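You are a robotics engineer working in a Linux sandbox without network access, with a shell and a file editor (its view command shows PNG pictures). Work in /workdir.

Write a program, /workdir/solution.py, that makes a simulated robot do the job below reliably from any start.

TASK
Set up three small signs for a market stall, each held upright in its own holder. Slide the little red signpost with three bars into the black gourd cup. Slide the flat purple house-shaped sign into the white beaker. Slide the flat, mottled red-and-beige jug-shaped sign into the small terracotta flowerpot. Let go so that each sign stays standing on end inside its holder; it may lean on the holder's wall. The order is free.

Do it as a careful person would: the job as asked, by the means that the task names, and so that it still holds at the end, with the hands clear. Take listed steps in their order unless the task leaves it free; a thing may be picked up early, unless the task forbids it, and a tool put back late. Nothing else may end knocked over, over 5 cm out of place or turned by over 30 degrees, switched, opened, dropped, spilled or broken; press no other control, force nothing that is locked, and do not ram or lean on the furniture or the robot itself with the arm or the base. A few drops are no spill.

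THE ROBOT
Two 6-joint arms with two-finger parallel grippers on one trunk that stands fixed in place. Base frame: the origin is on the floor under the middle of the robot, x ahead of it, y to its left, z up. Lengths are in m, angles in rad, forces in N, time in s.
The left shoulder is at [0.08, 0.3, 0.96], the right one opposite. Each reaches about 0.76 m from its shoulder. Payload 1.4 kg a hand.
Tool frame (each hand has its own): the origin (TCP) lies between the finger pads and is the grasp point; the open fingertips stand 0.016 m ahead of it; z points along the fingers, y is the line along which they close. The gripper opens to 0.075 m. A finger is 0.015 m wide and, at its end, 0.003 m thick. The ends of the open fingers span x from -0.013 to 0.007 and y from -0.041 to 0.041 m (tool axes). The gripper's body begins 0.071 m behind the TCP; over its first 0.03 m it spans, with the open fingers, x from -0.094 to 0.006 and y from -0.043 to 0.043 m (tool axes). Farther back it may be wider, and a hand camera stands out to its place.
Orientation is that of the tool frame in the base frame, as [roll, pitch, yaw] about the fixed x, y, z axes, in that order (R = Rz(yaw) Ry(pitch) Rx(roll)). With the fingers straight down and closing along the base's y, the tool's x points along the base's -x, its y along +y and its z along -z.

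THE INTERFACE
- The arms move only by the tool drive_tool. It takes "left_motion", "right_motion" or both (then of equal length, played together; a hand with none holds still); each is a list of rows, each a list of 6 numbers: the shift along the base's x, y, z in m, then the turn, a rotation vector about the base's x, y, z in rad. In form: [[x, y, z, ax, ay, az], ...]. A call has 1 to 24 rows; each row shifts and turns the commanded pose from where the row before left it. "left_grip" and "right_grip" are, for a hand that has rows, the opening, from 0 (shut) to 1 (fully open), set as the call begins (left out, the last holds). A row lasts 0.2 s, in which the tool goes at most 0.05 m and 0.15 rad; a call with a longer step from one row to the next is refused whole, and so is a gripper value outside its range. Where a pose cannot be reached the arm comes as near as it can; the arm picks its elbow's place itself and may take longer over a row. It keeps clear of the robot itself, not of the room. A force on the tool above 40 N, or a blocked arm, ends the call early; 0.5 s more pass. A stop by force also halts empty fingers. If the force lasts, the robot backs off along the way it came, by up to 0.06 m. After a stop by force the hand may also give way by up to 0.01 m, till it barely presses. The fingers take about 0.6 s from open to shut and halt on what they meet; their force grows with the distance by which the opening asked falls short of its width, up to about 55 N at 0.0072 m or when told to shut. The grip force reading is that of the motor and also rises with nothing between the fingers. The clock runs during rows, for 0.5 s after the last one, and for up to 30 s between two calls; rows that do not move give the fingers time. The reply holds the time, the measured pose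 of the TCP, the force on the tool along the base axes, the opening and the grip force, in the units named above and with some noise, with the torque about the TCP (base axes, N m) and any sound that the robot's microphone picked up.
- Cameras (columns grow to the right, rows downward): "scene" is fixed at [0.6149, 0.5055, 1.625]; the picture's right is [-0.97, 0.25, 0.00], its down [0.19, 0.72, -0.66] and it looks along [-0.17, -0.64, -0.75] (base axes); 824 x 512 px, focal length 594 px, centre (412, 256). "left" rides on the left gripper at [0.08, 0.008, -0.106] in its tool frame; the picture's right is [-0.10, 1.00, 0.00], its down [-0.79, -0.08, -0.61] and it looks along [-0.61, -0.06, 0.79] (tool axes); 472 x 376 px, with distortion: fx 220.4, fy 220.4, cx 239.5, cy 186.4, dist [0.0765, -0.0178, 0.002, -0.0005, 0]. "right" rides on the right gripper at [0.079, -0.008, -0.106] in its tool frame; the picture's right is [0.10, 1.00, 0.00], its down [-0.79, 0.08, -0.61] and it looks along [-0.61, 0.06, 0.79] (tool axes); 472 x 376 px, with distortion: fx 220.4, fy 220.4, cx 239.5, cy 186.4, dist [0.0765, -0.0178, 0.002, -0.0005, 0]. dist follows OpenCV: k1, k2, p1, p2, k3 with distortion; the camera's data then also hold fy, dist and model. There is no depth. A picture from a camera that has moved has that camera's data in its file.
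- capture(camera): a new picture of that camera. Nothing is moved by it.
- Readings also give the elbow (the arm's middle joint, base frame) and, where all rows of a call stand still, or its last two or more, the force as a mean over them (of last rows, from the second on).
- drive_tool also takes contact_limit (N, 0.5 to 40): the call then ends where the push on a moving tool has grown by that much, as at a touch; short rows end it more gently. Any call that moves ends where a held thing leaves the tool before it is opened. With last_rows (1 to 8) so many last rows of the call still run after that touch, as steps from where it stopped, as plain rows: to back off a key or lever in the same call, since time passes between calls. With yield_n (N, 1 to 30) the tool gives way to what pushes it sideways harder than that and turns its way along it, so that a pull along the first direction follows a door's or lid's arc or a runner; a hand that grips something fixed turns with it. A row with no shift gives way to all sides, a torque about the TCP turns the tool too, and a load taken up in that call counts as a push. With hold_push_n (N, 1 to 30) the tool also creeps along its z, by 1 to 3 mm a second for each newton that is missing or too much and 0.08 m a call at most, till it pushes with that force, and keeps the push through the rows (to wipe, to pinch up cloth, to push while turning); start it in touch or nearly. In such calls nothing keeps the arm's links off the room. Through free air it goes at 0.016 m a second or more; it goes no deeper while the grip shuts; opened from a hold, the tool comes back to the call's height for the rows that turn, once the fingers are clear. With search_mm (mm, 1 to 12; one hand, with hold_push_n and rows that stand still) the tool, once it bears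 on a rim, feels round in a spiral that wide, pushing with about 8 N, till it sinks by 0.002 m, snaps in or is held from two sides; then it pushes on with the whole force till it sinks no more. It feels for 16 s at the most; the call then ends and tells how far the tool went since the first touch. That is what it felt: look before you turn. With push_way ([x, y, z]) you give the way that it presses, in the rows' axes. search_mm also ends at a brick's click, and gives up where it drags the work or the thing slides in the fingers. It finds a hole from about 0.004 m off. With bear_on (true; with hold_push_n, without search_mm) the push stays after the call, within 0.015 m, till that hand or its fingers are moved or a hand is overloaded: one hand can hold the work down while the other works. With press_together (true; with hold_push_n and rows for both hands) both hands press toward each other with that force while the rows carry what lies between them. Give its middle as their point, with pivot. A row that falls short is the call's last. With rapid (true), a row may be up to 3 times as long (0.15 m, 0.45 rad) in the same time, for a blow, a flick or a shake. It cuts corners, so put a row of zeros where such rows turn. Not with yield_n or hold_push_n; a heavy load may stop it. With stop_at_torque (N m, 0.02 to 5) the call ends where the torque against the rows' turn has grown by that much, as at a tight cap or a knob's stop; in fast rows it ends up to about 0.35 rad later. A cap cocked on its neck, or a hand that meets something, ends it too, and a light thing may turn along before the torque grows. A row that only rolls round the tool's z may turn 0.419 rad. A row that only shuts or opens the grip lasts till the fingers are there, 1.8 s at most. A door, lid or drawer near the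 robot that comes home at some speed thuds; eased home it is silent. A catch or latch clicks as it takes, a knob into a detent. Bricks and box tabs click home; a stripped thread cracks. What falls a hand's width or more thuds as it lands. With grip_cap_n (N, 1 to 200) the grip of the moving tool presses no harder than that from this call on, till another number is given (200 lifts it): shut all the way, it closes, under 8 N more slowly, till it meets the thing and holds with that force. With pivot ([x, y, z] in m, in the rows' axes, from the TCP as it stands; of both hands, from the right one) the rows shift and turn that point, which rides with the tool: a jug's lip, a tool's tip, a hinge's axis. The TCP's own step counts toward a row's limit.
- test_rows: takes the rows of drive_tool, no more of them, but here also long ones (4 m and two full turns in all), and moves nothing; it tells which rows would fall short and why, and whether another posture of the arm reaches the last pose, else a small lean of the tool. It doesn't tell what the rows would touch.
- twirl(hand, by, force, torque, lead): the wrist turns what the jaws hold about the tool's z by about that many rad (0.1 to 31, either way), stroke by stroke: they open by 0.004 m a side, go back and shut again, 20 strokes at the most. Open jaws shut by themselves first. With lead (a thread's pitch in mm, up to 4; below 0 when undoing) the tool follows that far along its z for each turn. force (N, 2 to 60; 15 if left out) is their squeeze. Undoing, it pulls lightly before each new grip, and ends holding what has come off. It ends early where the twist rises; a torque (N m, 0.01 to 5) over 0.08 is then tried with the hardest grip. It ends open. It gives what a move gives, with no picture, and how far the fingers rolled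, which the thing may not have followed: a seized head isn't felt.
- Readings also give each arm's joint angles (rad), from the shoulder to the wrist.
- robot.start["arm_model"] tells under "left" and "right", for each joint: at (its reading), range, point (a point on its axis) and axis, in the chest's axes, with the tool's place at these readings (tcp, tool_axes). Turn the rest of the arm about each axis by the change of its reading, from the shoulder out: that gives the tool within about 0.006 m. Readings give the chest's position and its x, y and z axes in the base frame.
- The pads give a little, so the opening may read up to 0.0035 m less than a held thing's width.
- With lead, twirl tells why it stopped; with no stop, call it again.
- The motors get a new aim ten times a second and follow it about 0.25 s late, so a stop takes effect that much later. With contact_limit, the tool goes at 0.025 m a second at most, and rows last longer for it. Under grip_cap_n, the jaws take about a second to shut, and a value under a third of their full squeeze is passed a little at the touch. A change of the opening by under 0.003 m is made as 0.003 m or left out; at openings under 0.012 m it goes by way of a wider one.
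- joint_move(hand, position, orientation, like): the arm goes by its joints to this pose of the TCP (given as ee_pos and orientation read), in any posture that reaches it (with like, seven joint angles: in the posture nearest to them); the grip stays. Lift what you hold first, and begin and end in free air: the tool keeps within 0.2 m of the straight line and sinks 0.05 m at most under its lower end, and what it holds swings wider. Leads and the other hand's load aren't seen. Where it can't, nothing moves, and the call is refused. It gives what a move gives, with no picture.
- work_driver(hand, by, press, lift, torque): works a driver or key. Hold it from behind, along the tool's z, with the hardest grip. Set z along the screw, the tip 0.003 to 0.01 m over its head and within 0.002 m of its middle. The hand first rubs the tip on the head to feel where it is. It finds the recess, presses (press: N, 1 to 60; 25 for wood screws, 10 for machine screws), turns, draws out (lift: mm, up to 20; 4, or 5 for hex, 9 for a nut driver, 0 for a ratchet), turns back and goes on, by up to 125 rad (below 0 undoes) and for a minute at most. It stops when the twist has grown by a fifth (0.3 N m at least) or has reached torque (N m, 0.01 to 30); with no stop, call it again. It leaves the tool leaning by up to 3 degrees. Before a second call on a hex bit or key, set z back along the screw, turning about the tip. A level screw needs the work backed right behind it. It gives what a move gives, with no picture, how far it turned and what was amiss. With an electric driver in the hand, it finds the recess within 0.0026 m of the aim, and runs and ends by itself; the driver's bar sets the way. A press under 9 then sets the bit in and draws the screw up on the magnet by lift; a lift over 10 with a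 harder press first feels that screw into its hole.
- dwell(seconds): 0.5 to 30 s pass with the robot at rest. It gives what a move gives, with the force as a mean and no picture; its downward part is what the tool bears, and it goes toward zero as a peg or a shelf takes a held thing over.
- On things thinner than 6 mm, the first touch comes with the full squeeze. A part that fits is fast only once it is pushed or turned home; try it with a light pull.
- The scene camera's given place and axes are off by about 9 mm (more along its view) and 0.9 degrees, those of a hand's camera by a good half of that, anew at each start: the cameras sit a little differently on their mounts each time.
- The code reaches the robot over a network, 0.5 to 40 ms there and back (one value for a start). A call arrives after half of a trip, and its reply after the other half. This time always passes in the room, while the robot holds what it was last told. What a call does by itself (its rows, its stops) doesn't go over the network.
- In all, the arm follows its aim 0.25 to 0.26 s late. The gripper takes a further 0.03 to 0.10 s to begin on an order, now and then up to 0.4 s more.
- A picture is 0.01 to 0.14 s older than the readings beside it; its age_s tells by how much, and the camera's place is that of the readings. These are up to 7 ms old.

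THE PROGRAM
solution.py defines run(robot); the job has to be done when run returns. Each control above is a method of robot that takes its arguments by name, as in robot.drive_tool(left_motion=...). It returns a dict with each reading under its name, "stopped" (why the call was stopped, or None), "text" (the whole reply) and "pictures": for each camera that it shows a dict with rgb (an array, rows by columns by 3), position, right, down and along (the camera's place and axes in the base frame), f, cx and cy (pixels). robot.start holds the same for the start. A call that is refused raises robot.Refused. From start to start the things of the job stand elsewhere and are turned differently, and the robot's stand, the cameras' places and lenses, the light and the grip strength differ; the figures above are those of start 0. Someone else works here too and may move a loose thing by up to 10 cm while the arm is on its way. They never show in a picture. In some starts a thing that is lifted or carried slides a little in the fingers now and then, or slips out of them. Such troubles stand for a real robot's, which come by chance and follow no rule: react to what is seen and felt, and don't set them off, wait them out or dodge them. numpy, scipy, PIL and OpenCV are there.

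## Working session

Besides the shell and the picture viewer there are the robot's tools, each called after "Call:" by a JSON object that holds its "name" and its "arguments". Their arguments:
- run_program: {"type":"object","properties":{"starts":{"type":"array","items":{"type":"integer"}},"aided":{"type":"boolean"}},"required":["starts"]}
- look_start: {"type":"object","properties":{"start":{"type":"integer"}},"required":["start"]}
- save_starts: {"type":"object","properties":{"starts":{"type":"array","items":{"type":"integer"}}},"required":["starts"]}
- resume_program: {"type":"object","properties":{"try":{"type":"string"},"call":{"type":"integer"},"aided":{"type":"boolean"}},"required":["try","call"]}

Start 0 reads:
clock: 0.0
left_ee_pos: [0.398, 0.3006, 0.886]
left_orientation: [-3.133, 0.005, 3.141]
left_wrist_force: [-0.1, 0.1, -0.3]
left_torque: [0.02, 0.01, -0.01]
left_gripper_width: 0.075
left_finger_force: 0.0
left_joint angles: [-0.005, 0.464, 0.0, 1.627, 1.045, 1.562, -0.005]
left_elbow: [0.198, 0.3008, 1.1961]
right_ee_pos: [0.3975, -0.2992, 0.8848]
right_orientation: [3.136, 0.004, -3.138]
right_wrist_force: [-0.3, -0.1, -0.7]
right_torque: [0.01, 0.03, -0.03]
right_gripper_width: 0.075
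right_finger_force: 0.1
right_joint angles: [0.0, 0.466, 0.0, 1.628, 1.044, 1.566, -0.003]
right_elbow: [0.199, -0.2999, 1.1961]
chest position: [0.0001, -0.0002, 0.9599]
chest axes: [[1.0, 0.0, 0.0], [0.0, 1.0, 0.0], [0.0, 0.0, 1.0]]
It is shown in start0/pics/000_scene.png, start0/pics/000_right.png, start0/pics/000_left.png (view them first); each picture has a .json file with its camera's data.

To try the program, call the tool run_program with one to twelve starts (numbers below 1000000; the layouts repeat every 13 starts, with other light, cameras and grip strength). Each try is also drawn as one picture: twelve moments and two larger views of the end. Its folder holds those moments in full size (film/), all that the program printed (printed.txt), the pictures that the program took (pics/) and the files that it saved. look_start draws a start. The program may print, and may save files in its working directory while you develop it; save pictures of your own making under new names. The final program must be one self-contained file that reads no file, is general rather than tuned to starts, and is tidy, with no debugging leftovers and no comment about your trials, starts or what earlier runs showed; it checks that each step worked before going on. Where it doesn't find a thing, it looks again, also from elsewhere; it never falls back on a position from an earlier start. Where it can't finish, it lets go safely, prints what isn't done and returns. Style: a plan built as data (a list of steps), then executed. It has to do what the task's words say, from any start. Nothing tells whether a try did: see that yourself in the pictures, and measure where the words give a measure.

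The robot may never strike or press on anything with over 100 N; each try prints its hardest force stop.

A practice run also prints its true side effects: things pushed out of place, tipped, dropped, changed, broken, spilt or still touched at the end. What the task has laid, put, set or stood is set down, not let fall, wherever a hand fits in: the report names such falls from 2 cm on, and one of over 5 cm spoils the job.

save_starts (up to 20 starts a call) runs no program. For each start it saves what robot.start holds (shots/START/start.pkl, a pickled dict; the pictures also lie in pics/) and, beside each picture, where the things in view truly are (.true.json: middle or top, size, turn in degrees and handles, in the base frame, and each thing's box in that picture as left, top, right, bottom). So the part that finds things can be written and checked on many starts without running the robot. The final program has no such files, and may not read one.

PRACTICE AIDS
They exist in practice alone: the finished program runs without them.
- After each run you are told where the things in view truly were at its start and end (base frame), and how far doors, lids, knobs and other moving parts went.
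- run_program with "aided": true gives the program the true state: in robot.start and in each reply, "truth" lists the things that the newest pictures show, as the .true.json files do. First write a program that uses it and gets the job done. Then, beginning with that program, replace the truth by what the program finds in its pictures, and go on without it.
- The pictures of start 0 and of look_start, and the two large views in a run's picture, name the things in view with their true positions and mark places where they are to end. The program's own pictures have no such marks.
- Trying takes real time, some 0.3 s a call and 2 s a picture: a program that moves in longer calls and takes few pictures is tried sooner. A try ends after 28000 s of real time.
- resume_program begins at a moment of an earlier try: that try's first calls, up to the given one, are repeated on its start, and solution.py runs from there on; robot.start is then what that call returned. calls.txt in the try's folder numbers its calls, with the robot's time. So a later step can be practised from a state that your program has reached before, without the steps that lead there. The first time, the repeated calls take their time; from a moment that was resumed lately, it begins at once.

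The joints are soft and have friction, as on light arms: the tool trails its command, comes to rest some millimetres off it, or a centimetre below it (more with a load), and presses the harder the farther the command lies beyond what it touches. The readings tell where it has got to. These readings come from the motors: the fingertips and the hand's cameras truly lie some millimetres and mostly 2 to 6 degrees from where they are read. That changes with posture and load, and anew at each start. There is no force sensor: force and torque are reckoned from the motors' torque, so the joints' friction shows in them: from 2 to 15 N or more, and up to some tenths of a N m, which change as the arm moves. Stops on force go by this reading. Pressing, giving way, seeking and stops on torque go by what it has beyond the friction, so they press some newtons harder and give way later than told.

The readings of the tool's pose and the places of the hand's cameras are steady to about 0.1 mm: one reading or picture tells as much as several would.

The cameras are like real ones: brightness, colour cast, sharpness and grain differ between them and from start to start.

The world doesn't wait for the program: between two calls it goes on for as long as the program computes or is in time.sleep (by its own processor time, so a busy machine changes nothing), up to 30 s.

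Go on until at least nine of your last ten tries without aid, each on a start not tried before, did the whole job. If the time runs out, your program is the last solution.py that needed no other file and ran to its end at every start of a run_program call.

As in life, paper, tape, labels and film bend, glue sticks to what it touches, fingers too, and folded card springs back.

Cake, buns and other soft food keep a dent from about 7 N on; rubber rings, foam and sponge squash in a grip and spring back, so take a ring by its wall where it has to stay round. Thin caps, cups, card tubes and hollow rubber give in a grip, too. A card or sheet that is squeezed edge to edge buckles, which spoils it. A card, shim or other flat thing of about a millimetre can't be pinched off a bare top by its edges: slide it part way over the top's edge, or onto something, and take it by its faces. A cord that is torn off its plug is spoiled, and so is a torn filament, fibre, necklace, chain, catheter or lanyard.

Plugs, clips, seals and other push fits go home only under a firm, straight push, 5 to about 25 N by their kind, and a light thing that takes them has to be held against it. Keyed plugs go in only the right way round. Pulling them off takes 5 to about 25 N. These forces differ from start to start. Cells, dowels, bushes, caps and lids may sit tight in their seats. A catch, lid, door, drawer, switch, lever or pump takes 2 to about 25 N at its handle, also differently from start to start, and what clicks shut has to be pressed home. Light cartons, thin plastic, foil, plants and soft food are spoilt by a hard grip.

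```bash
cd /workdir; ls -laR . | head -50; cat start0/pics/*.json; nproc; python3 -c "import cv2, scipy, numpy; print(cv2.__version__, scipy.__version__, numpy.__version__)"; pip list 2>/dev/null
```

```text
.:
total 16
drwxr-xr-x  4 agent agent 4096 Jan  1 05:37 .
drwxr-xr-x 22 root  root  4096 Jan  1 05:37 ..
drwxr-xr-x  2 agent agent 4096 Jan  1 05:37 pics
drwxr-xr-x  3 agent agent 4096 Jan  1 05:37 start0

./pics:
total 8
drwxr-xr-x 2 agent agent 4096 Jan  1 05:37 .
drwxr-xr-x 4 agent agent 4096 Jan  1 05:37 ..

./start0:
total 12
drwxr-xr-x 3 agent agent 4096 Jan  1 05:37 .
drwxr-xr-x 4 agent agent 4096 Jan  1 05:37 ..
drwxr-xr-x 2 agent agent 4096 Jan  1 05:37 pics

./start0/pics:
total 1192
drwxr-xr-x 2 agent agent   4096 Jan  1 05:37 .
drwxr-xr-x 3 agent agent   4096 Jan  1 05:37 ..
-rw-r--r-- 1 agent agent    278 Jan  1  1970 000_left.json
-rw-r--r-- 1 agent agent 266202 Jan  1  1970 000_left.png
-rw-r--r-- 1 agent agent    276 Jan  1  1970 000_right.json
-rw-r--r-- 1 agent agent 226378 Jan  1  1970 000_right.png
-rw-r--r-- 1 agent agent    197 Jan  1  1970 000_scene.json
-rw-r--r-- 1 agent agent 701138 Jan  1  1970 000_scene.png
{"position": [0.3169, 0.3092, 0.9921], "right": [0.0979, 0.9951, -0.0076], "down": [0.7832, -0.0723, 0.6175], "along": [0.6139, -0.0665, -0.7866], "f": 220.4, "cx": 239.5, "cy": 186.4, "fy": 220.4, "dist": [0.0765, -0.0178, 0.002, -0.0005, 0], "model": "radial", "age_s": 0.118}{"position": [0.3176, -0.3075, 0.9912], "right": [-0.1015, 0.9949, 0.0045], "down": [0.7845, 0.0772, 0.6152], "along": [0.6117, 0.066, -0.7883], "f": 220.4, "cx": 239.5, "cy": 186.4, "fy": 220.4, "dist": [0.0765, -0.0178, 0.002, -0.0005, 0], "model": "radial", "age_s": 0.118}{"position": [0.6149, 0.5055, 1.625], "right": [-0.9672, 0.2541, 0.0], "down": [0.1898, 0.7224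, -0.6649], "along": [-0.1689, -0.6431, -0.7469], "f": 593.5, "cx": 412.0, "cy": 256.0, "age_s": 0.119}2
4.12.0 1.16.1 2.3.5
```

View /workdir/start0/pics/000_scene.png

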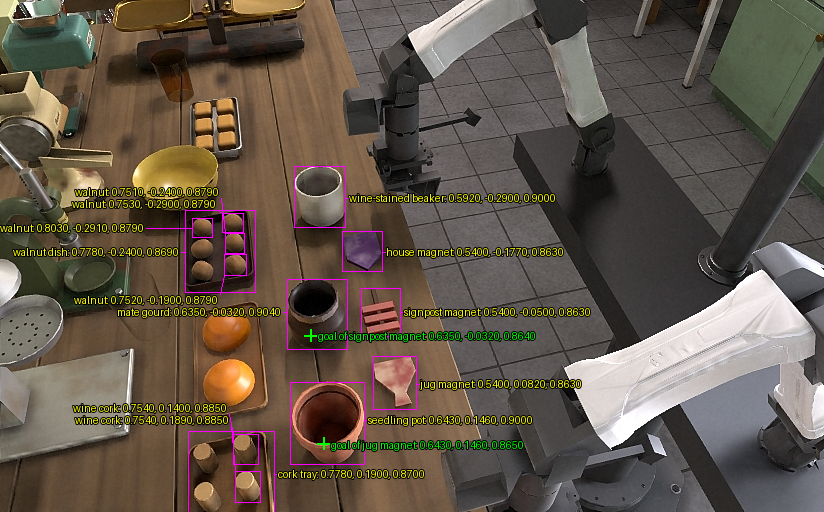

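View /workdir/start0/pics/000_right.png

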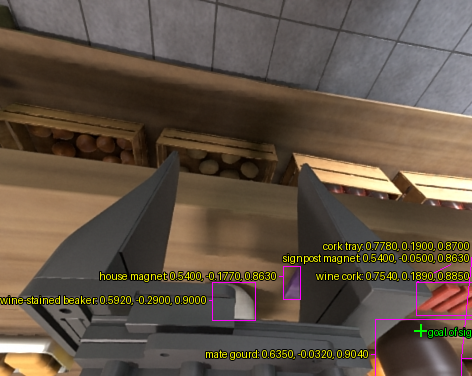

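View /workdir/start0/pics/000_left.png

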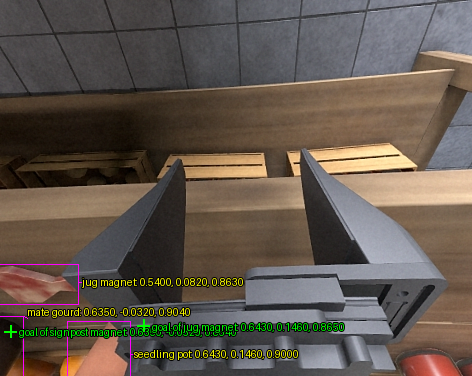

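Call:
{"name": "save_starts", "arguments": {"starts": [0,1,2,3,4,5,6,7,8,9,10,11,12,13,14,15,16,17,18,19]}}

```text
shots/0: start.pkl, pics/000_scene.true.json, pics/000_right.true.json, pics/000_left.true.json
shots/1: start.pkl, pics/000_scene.true.json, pics/000_right.true.json, pics/000_left.true.json
shots/2: start.pkl, pics/000_scene.true.json, pics/000_right.true.json, pics/000_left.true.json
shots/3: start.pkl, pics/000_scene.true.json, pics/000_right.true.json, pics/000_left.true.json
shots/4: start.pkl, pics/000_scene.true.json, pics/000_right.true.json, pics/000_left.true.json
shots/5: start.pkl, pics/000_scene.true.json, pics/000_right.true.json, pics/000_left.true.json
shots/6: start.pkl, pics/000_scene.true.json, pics/000_right.true.json, pics/000_left.true.json
shots/7: start.pkl, pics/000_scene.true.json, pics/000_right.true.json, pics/000_left.true.json
shots/8: start.pkl, pics/000_scene.true.json, pics/000_right.true.json, pics/000_left.true.json
shots/9: start.pkl, pics/000_scene.true.json, pics/000_right.true.json, pics/000_left.true.json
shots/10: start.pkl, pics/000_scene.true.json, pics/000_right.true.json, pics/000_left.true.json
shots/11: start.pkl, pics/000_scene.true.json, pics/000_right.true.json, pics/000_left.true.json
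shots/12: start.pkl, pics/000_scene.true.json, pics/000_right.true.json, pics/000_left.true.json
shots/13: start.pkl, pics/000_scene.true.json, pics/000_right.true.json, pics/000_left.true.json
shots/14: start.pkl, pics/000_scene.true.json, pics/000_right.true.json, pics/000_left.true.json
shots/15: start.pkl, pics/000_scene.true.json, pics/000_right.true.json, pics/000_left.true.json
shots/16: start.pkl, pics/000_scene.true.json, pics/000_right.true.json, pics/000_left.true.json
shots/17: start.pkl, pics/000_scene.true.json, pics/000_right.true.json, pics/000_left.true.json
shots/18: start.pkl, pics/000_scene.true.json, pics/000_right.true.json, pics/000_left.true.json
shots/19: start.pkl, pics/000_scene.true.json, pics/000_right.true.json, pics/000_left.true.json
```

```bash
cd /workdir; ls shots/0 shots/0/pics; cat shots/0/pics/000_scene.true.json; python3 -c "
import pickle
s=pickle.load(open('shots/0/start.pkl','rb'))
for k,v in s.items():
    if k=='pictures':
        for c,p in v.items(): print(c,{a:(b.shape if a=='rgb' else b) for a,b in p.items()})
    else: print(k,repr(v))
"
```

```text
shots/0:
pics
start.pkl

shots/0/pics:
000_left.json
000_left.png
000_left.true.json
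000_right.json
000_right.png
000_right.true.json
000_scene.json
000_scene.png
000_scene.true.json
{"time_s": 0.0, "things": [{"name": "signpost magnet", "centre": [0.54, -0.05, 0.863], "size": [0.052, 0.09, 0.007], "yaw": 0.0, "tilt": 0, "foot_top_z": [0.86, 0.867], "box": [361, 288, 400, 336]}, {"name": "mate gourd", "top": [0.635, -0.032, 0.864], "size": [0.04, 0.04], "yaw": 12.0}, {"name": "house magnet", "centre": [0.54, -0.177, 0.863], "size": [0.06, 0.085, 0.007], "yaw": 0.0, "tilt": 0, "foot_top_z": [0.86, 0.867], "box": [342, 231, 382, 271]}, {"name": "jug magnet", "centre": [0.54, 0.082, 0.863], "size": [0.06, 0.075, 0.007], "yaw": 0.0, "tilt": 0, "foot_top_z": [0.86, 0.867], "box": [373, 356, 416, 409]}, {"name": "small pot", "top": [0.643, 0.146, 0.865], "size": [0.04, 0.04], "yaw": -99.0}, {"name": "wine-stained beaker", "centre": [0.592, -0.29, 0.9], "size": [0.082, 0.078, 0.08], "yaw": -12.0, "tilt": 0, "foot_top_z": [0.86, 0.94], "box": [294, 166, 345, 227]}, {"name": "seedling pot", "centre": [0.643, 0.146, 0.9], "size": [0.09, 0.09, 0.081], "yaw": -99.0, "tilt": 0, "foot_top_z": [0.86, 0.941], "box": [290, 382, 364, 464]}, {"name": "walnut", "centre": [0.753, -0.29, 0.879], "size": [0.036, 0.031, 0.029], "yaw": 174.0, "tilt": 0, "foot_top_z": [0.864, 0.893], "box": [222, 213, 243, 232]}, {"name": "mate gourd", "centre": [0.635, -0.032, 0.904], "size": [0.086, 0.081, 0.089], "yaw": 12.0, "tilt": 0, "foot_top_z": [0.86, 0.949], "box": [287, 279, 347, 349]}, {"name": "walnut", "centre": [0.751, -0.24, 0.879], "size": [0.037, 0.03, 0.029], "yaw": -65.0, "tilt": 0, "foot_top_z": [0.864, 0.893], "box": [225, 233, 244, 253]}, {"name": "walnut", "centre": [0.752, -0.19, 0.879], "size": [0.037, 0.031, 0.03], "yaw": 122.0, "tilt": 0, "foot_top_z": [0.864, 0.894],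 "box": [224, 254, 246, 275]}, {"name": "wine cork", "centre": [0.754, 0.189, 0.885], "size": [0.023, 0.023, 0.042], "yaw": 68.0, "tilt": 0, "foot_top_z": [0.864, 0.906], "box": [235, 471, 260, 502]}, {"name": "walnut dish", "centre": [0.778, -0.24, 0.869], "size": [0.16, 0.11, 0.018], "yaw": -90.0, "tilt": 0, "foot_top_z": [0.86, 0.878], "box": [185, 210, 255, 292]}, {"name": "wine cork", "centre": [0.754, 0.14, 0.885], "size": [0.023, 0.023, 0.042], "yaw": -10.0, "tilt": 0, "foot_top_z": [0.864, 0.906], "box": [233, 434, 258, 464]}, {"name": "cork tray", "centre": [0.778, 0.19, 0.87], "size": [0.15, 0.1, 0.02], "yaw": -90.0, "tilt": 0, "foot_top_z": [0.86, 0.88], "box": [188, 431, 274, 512]}, {"name": "walnut", "centre": [0.803, -0.291, 0.879], "size": [0.036, 0.031, 0.029], "yaw": -47.0, "tilt": 0, "foot_top_z": [0.864, 0.893], "box": [192, 218, 212, 237]}]}stopped None
text 'clock: 0.0\nleft_ee_pos: [0.398, 0.3006, 0.886]\nleft_orientation: [-3.133, 0.005, 3.141]\nleft_wrist_force: [-0.1, 0.1, -0.3]\nleft_torque: [0.02, 0.01, -0.01]\nleft_gripper_width: 0.075\nleft_finger_force: 0.0\nleft_joint angles: [-0.005, 0.464, 0.0, 1.627, 1.045, 1.562, -0.005]\nleft_elbow: [0.198, 0.3008, 1.1961]\nright_ee_pos: [0.3975, -0.2992, 0.8848]\nright_orientation: [3.136, 0.004, -3.138]\nright_wrist_force: [-0.3, -0.1, -0.7]\nright_torque: [0.01, 0.03, -0.03]\nright_gripper_width: 0.075\nright_finger_force: 0.1\nright_joint angles: [0.0, 0.466, 0.0, 1.628, 1.044, 1.566, -0.003]\nright_elbow: [0.199, -0.2999, 1.1961]\nchest position: [0.0001, -0.0002, 0.9599]\nchest axes: [[1.0, 0.0, 0.0], [0.0, 1.0, 0.0], [0.0, 0.0, 1.0]]'
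clock 0.0
left_ee_pos [0.398, 0.3006, 0.886]
left_orientation [-3.133, 0.005, 3.141]
left_wrist_force [-0.1, 0.1, -0.3]
left_torque [0.02, 0.01, -0.01]
left_gripper_width 0.075
left_finger_force 0.0
left_joint angles [-0.005, 0.464, 0.0, 1.627, 1.045, 1.562, -0.005]
left_elbow [0.198, 0.3008, 1.1961]
right_ee_pos [0.3975, -0.2992, 0.8848]
right_orientation [3.136, 0.004, -3.138]
right_wrist_force [-0.3, -0.1, -0.7]
right_torque [0.01, 0.03, -0.03]
right_gripper_width 0.075
right_finger_force 0.1
right_joint angles [0.0, 0.466, 0.0, 1.628, 1.044, 1.566, -0.003]
right_elbow [0.199, -0.2999, 1.1961]
chest position [0.0001, -0.0002, 0.9599]
chest axes [[1.0, 0.0, 0.0], [0.0, 1.0, 0.0], [0.0, 0.0, 1.0]]
scene {'position': array([0.6149, 0.5055, 1.625 ]), 'right': array([-0.9672,  0.2541,  0.    ]), 'down': array([ 0.1898,  0.7224, -0.6649]), 'along': array([-0.1689, -0.6431, -0.7469]), 'f': 593.5, 'cx': 412.0, 'cy': 256.0, 'age_s': 0.119, 'rgb': (512, 824, 3)}
right {'position': array([ 0.3176, -0.3075,  0.9912]), 'right': array([-0.1015,  0.9949,  0.0045]), 'down': array([0.7845, 0.0772, 0.6152]), 'along': array([ 0.6117,  0.066 , -0.7883]), 'f': 220.4, 'cx': 239.5, 'cy': 186.4, 'fy': 220.4, 'dist': array([ 0.0765, -0.0178,  0.002 , -0.0005,  0.    ]), 'model': 'radial', 'age_s': 0.118, 'rgb': (376, 472, 3)}
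left {'position': array([0.3169, 0.3092, 0.9921]), 'right': array([ 0.0979,  0.9951, -0.0076]), 'down': array([ 0.7832, -0.0723,  0.6175]), 'along': array([ 0.6139, -0.0665, -0.7866]), 'f': 220.4, 'cx': 239.5, 'cy': 186.4, 'fy': 220.4, 'dist': array([ 0.0765, -0.0178,  0.002 , -0.0005,  0.    ]), 'model': 'radial', 'age_s': 0.118, 'rgb': (376, 472, 3)}
arm_model {'left': {'at': [-0.00524, 0.46373, 0.0, 1.62647, 1.04545, 1.56242, -0.00576], 'range': [[-2.58309, 3.01942], [-1.53589, 2.05949], [0.0, 0.0], [0.03491, 3.05433], [-1.53589, 1.53589], [0.03491, 3.10669], [-2.05949, 2.05949]], 'point': [[0.06, 0.3, -0.0409], [0.08, 0.3001, 0.0], [0.08, 0.3001, 0.0], [0.1981, 0.3007, 0.2361], [0.4406, 0.3019, 0.1666], [0.4805, 0.3022, 0.0928], [0.4412, 0.3017, 0.0573]], 'axis': [[0.0, 0.0, -1.0], [-0.0052, 1.0, 0.0], [0.0, 0.0, 0.0], [-0.0052, 1.0, 0.0], [-0.0052, 1.0, 0.0], [1.0, 0.0052, 0.006], [-0.006, 0.0084, 0.9999]], 'slides': [False, False, False, False, False, False, False], 'tcp': [0.398, 0.3006, -0.074], 'tool_axes': [[-1.0, 0.0006, -0.006], [0.0007, 1.0, -0.0084], [0.006, -0.0084, -0.9999]]}, 'right': {'at': [0.00052, 0.46583, 0.0, 1.62874, 1.04371, 1.56608, -0.00332], 'range': [[-2.58309, 3.01942], [-1.53589, 2.05949], [0.0, 0.0], [0.03491, 3.05433], [-1.53589, 1.53589], [0.03491, 3.10669], [-2.05949, 2.05949]], 'point': [[0.06, -0.3, -0.0409], [0.08, -0.3, 0.0], [0.08, -0.3, 0.0], [0.1986, -0.2999, 0.2359], [0.4407, -0.2998, 0.1653], [0.4805, -0.2998, 0.0914], [0.4411, -0.2996, 0.056]], 'axis': [[0.0, 0.0, 1.0], [-0.0005, 1.0, 0.0], [0.0, 0.0, 0.0], [-0.0005, 1.0, 0.0], [-0.0005, 1.0, 0.0], [-1.0, -0.0005, -0.0034], [0.0034, 0.0048, -1.0]], 'slides': [False, False, False, False, False, False, False], 'tcp': [0.3975, -0.2992, -0.0751], 'tool_axes': [[-1.0, -0.0038, -0.0034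], [-0.0038, 1.0, 0.0048], [0.0034, 0.0048, -1.0]]}}
```

```bash
cd /workdir; mkdir -p v; python3 -c "
import cv2,numpy as np
for g in range(4):
    ims=[cv2.imread(f'shots/{i}/pics/000_scene.png') for i in range(4*g,4*g+4)]
    for i,im in enumerate(ims): cv2.putText(im,str(4*g+i),(10,30),0,1,(0,255,255),2)
    cv2.imwrite(f'v/scenes{g}.png',np.vstack([np.hstack(ims[:2]),np.hstack(ims[2:])]))
"
```

```text
(no output)
```

View /workdir/v/scenes0.png

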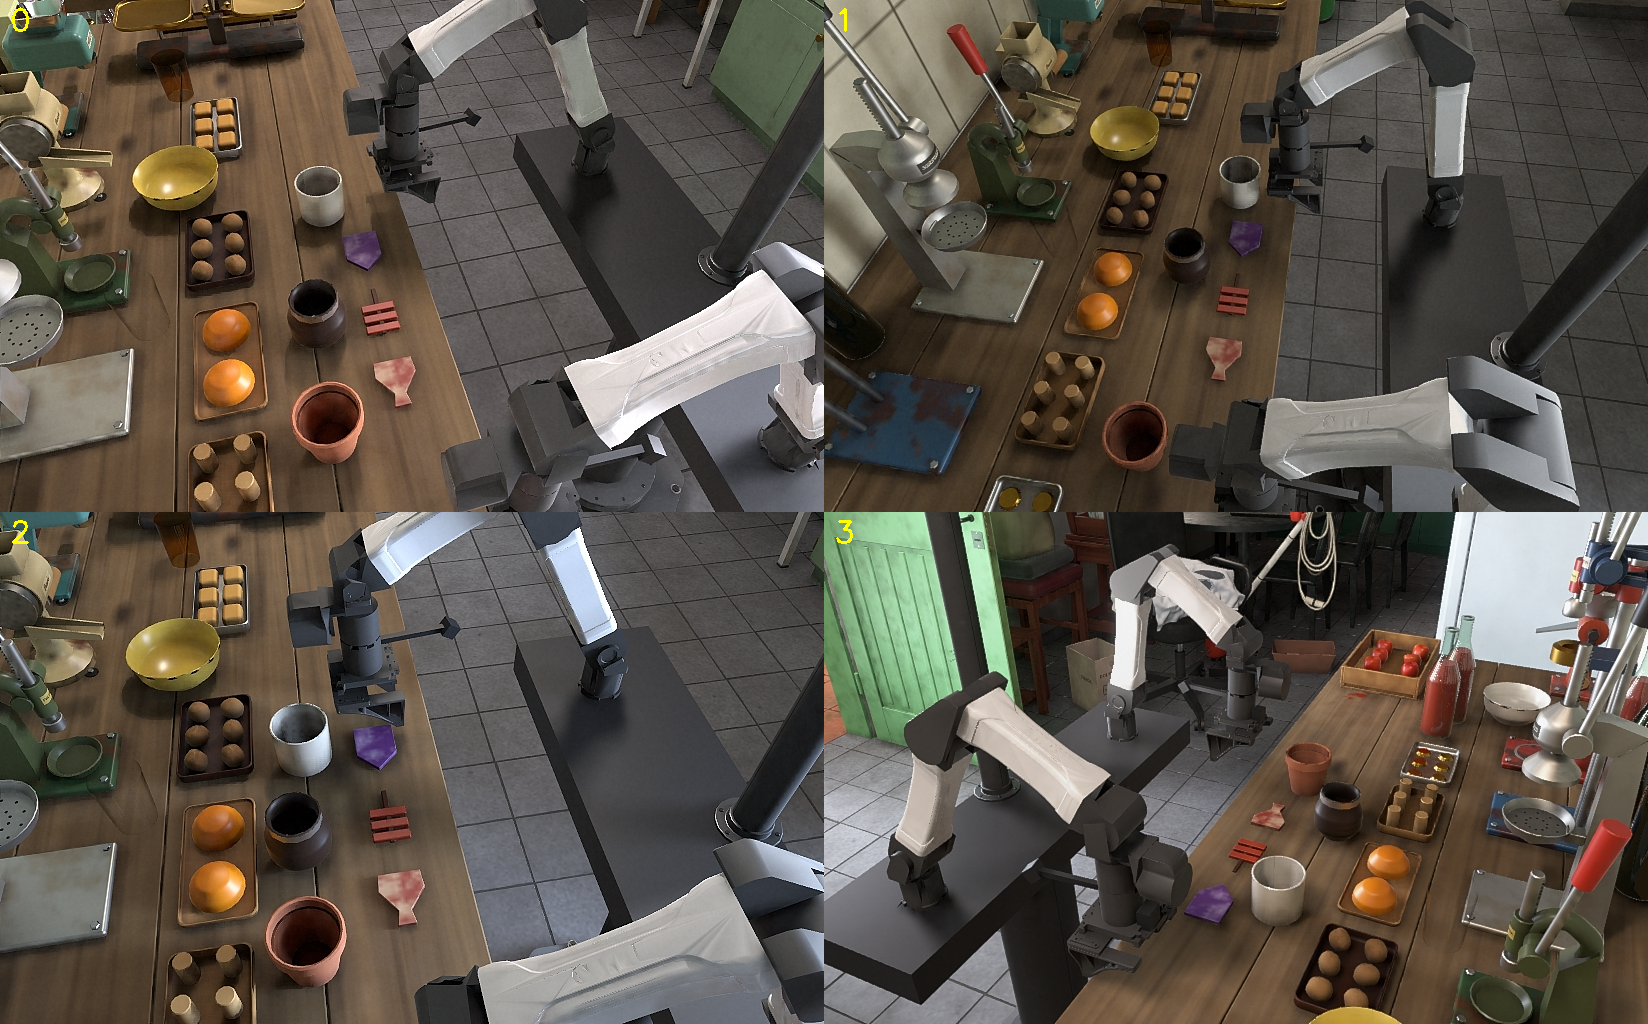

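View /workdir/v/scenes1.png

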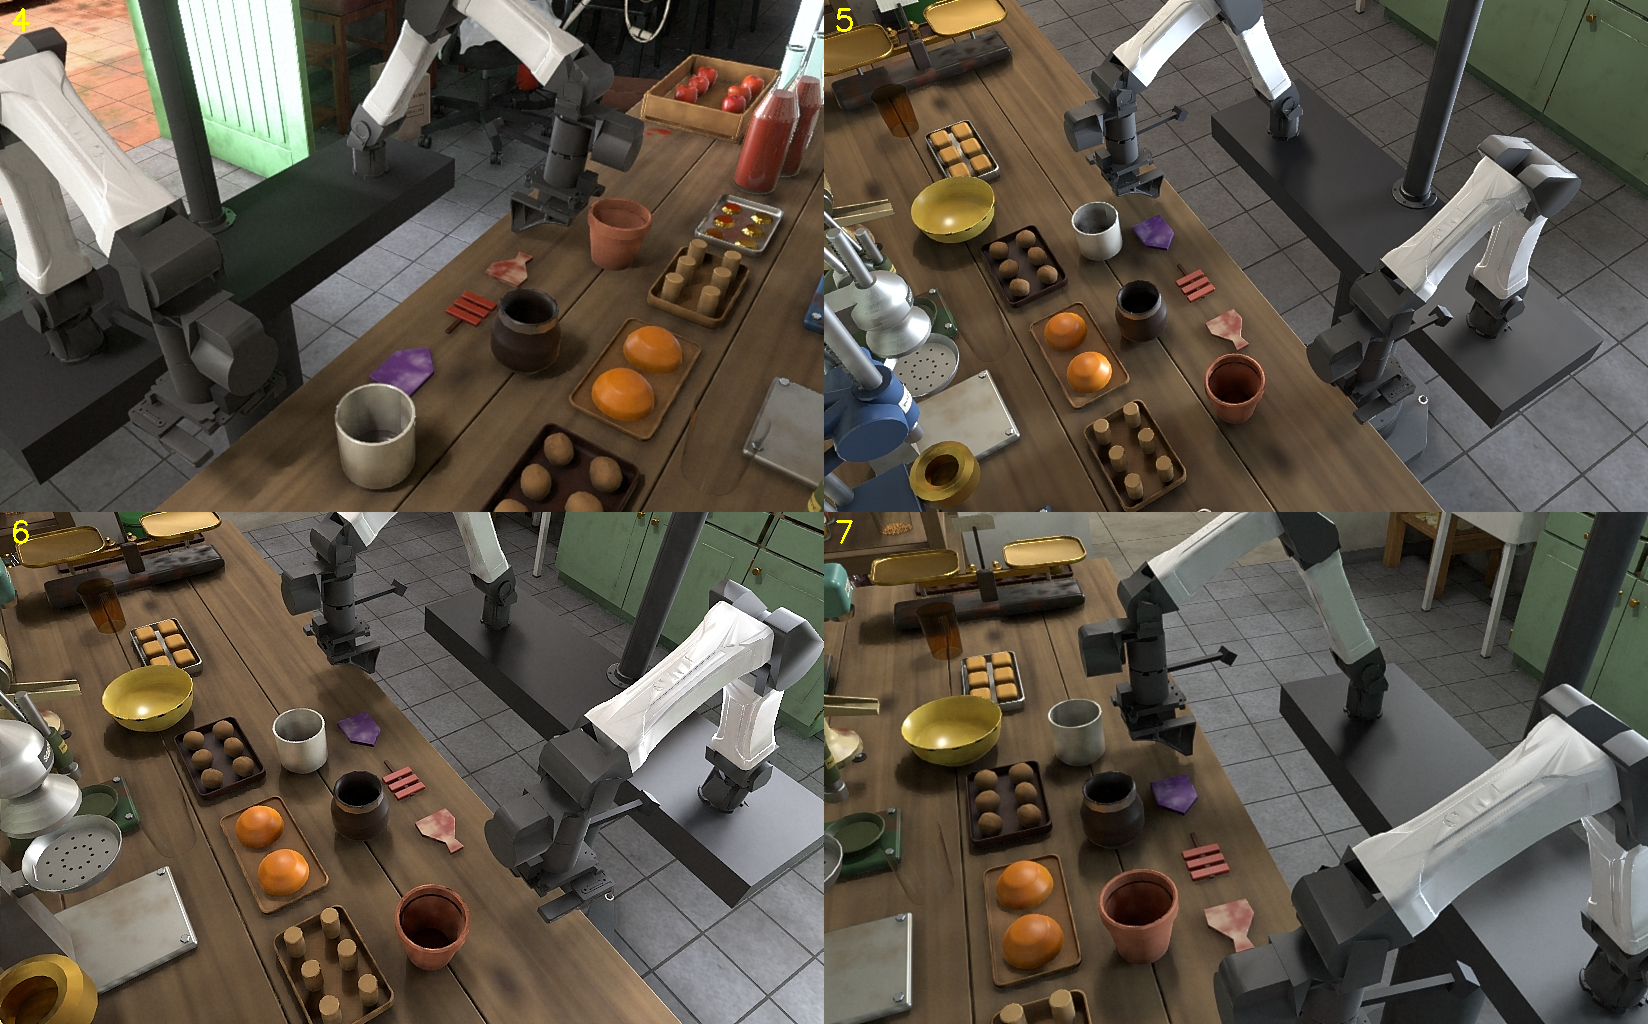

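View /workdir/v/scenes2.png

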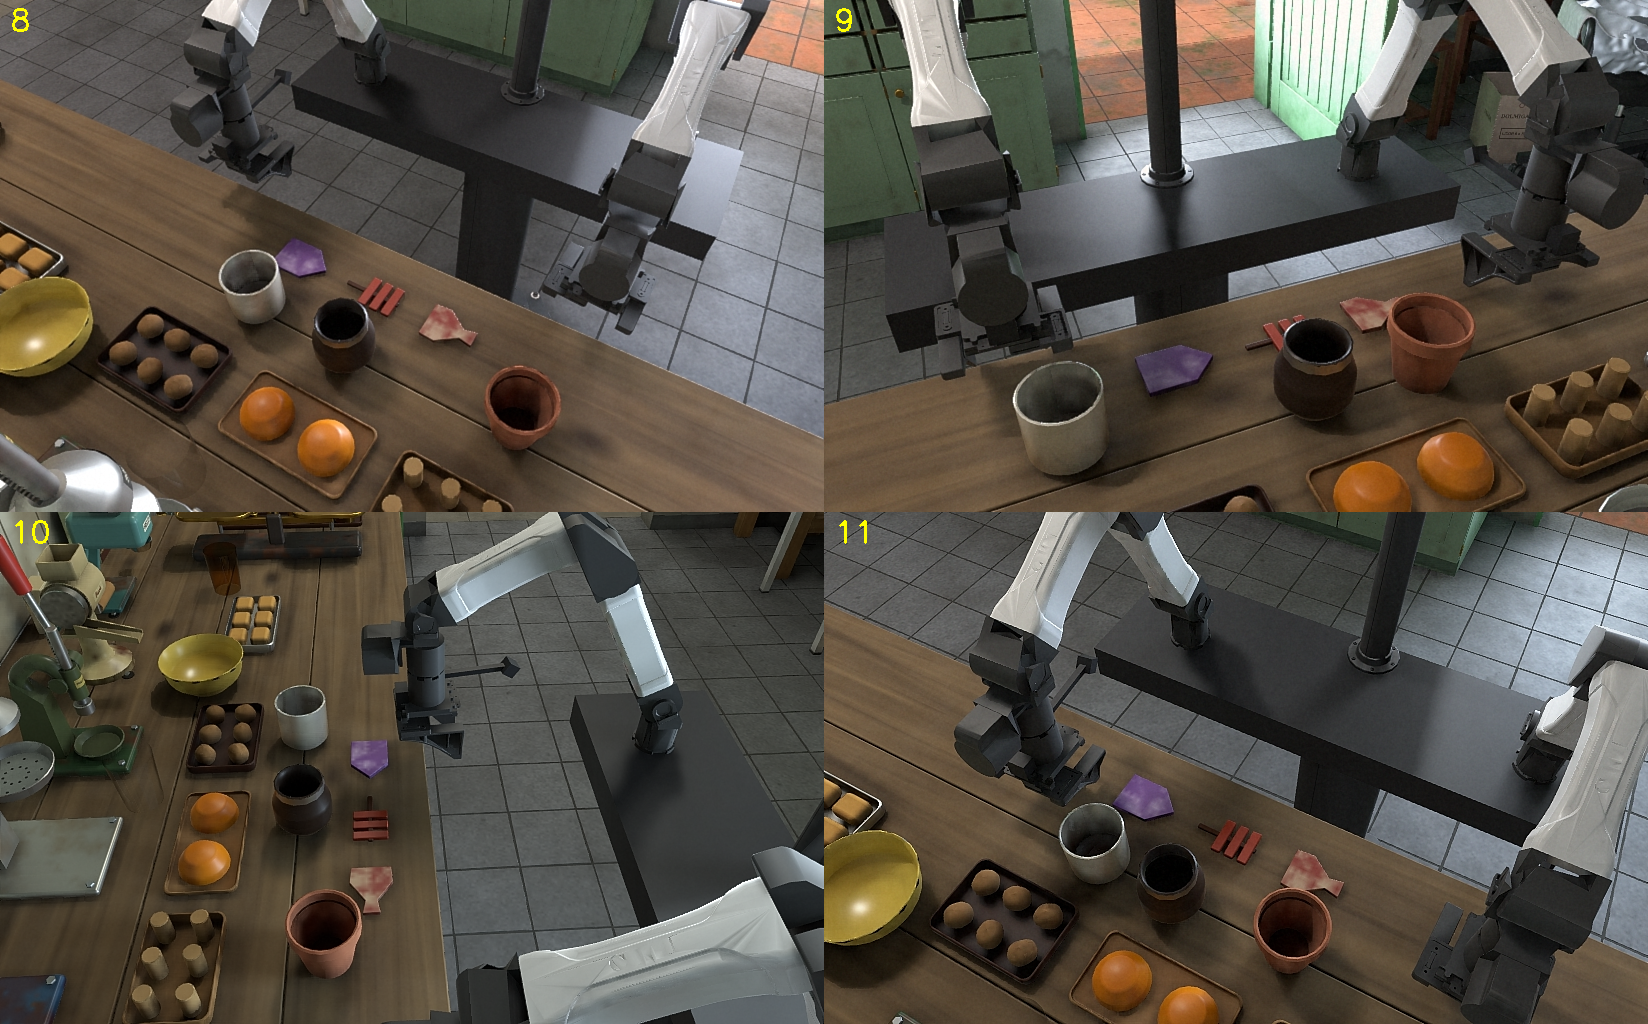

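View /workdir/v/scenes3.png

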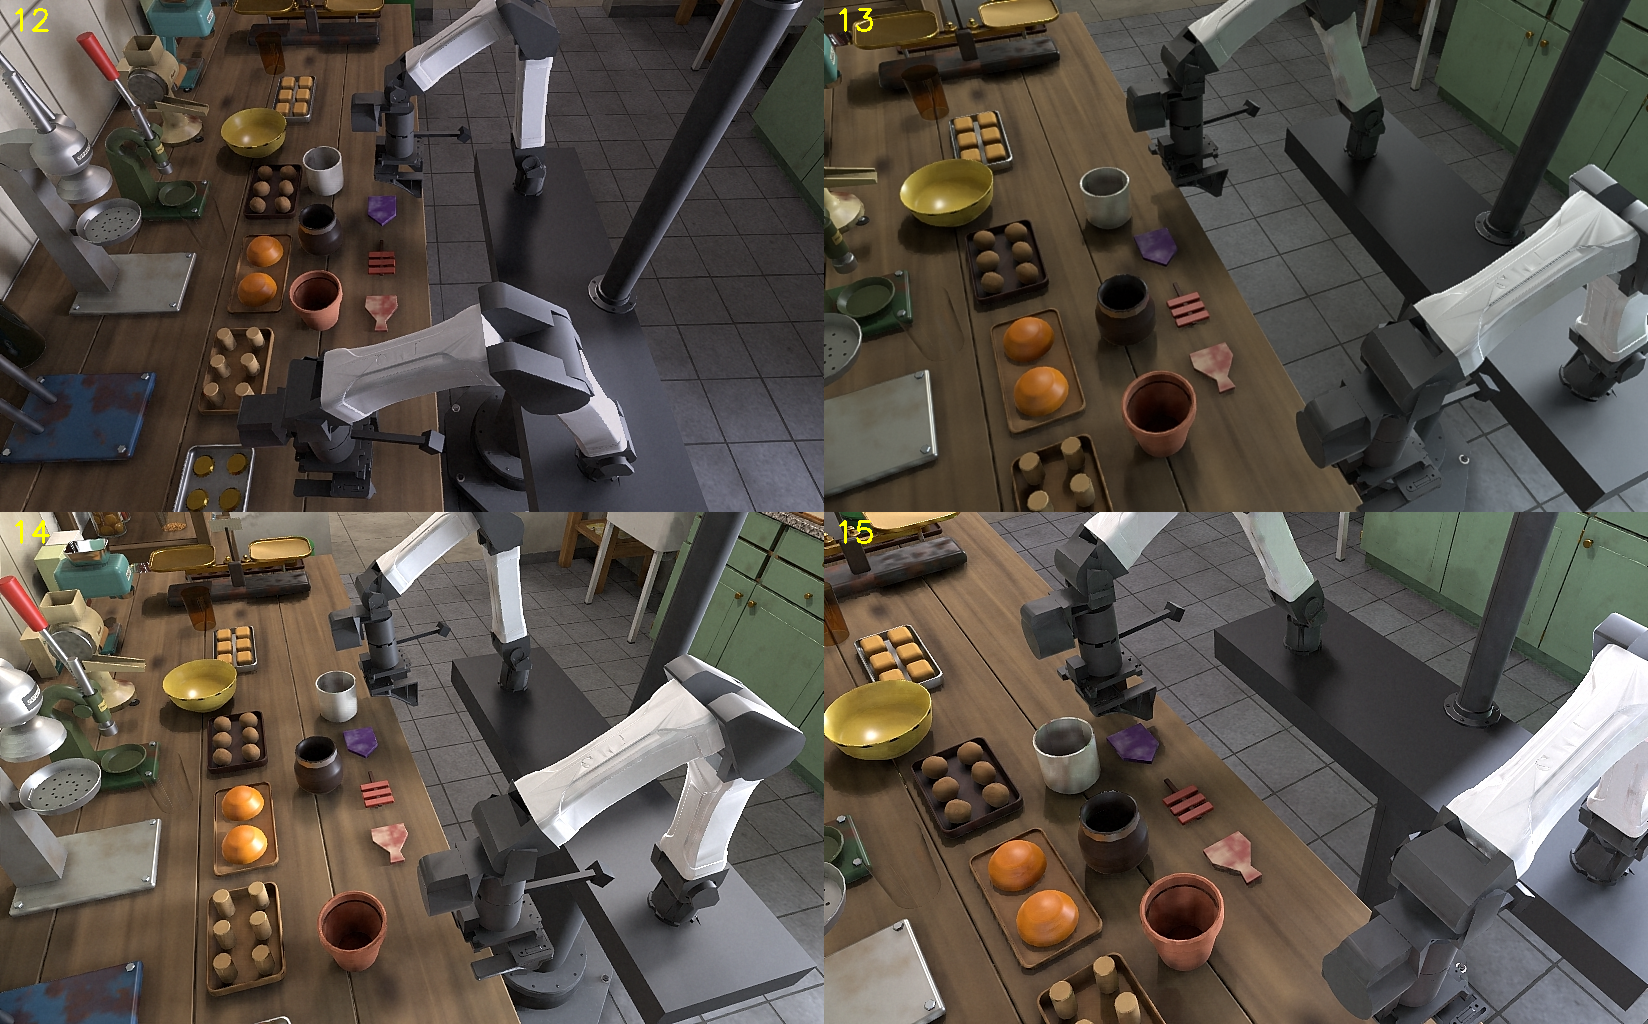

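```bash
cd /workdir; python3 -c "
import json,pickle
for i in range(20):
    s=pickle.load(open(f'shots/{i}/start.pkl','rb'))
    print(i,s['left_ee_pos'],s['right_ee_pos'],s['chest position'],s['scene']['position'],s['scene']['along'],s['scene']['f'],s['left']['f'])
    t=json.load(open(f'shots/{i}/pics/000_scene.true.json'))['things']
    for o in sorted(t,key=lambda o:o['name']):
        if 'centre' in o and any(k in o['name'] for k in ['magnet','gourd','pot','beaker']): print('   ',o['name'],o['centre'],o['size'],o['yaw'],o['foot_top_z'])
"
```

```text
Traceback (most recent call last):
  File "<string>", line 5, in <module>
    print(i,s['left_ee_pos'],s['right_ee_pos'],s['chest position'],s['scene']['position'],s['scene']['along'],s['scene']['f'],s['left']['f'])
                                                                   ~^^^^^^^^^
KeyError: 'scene'
```

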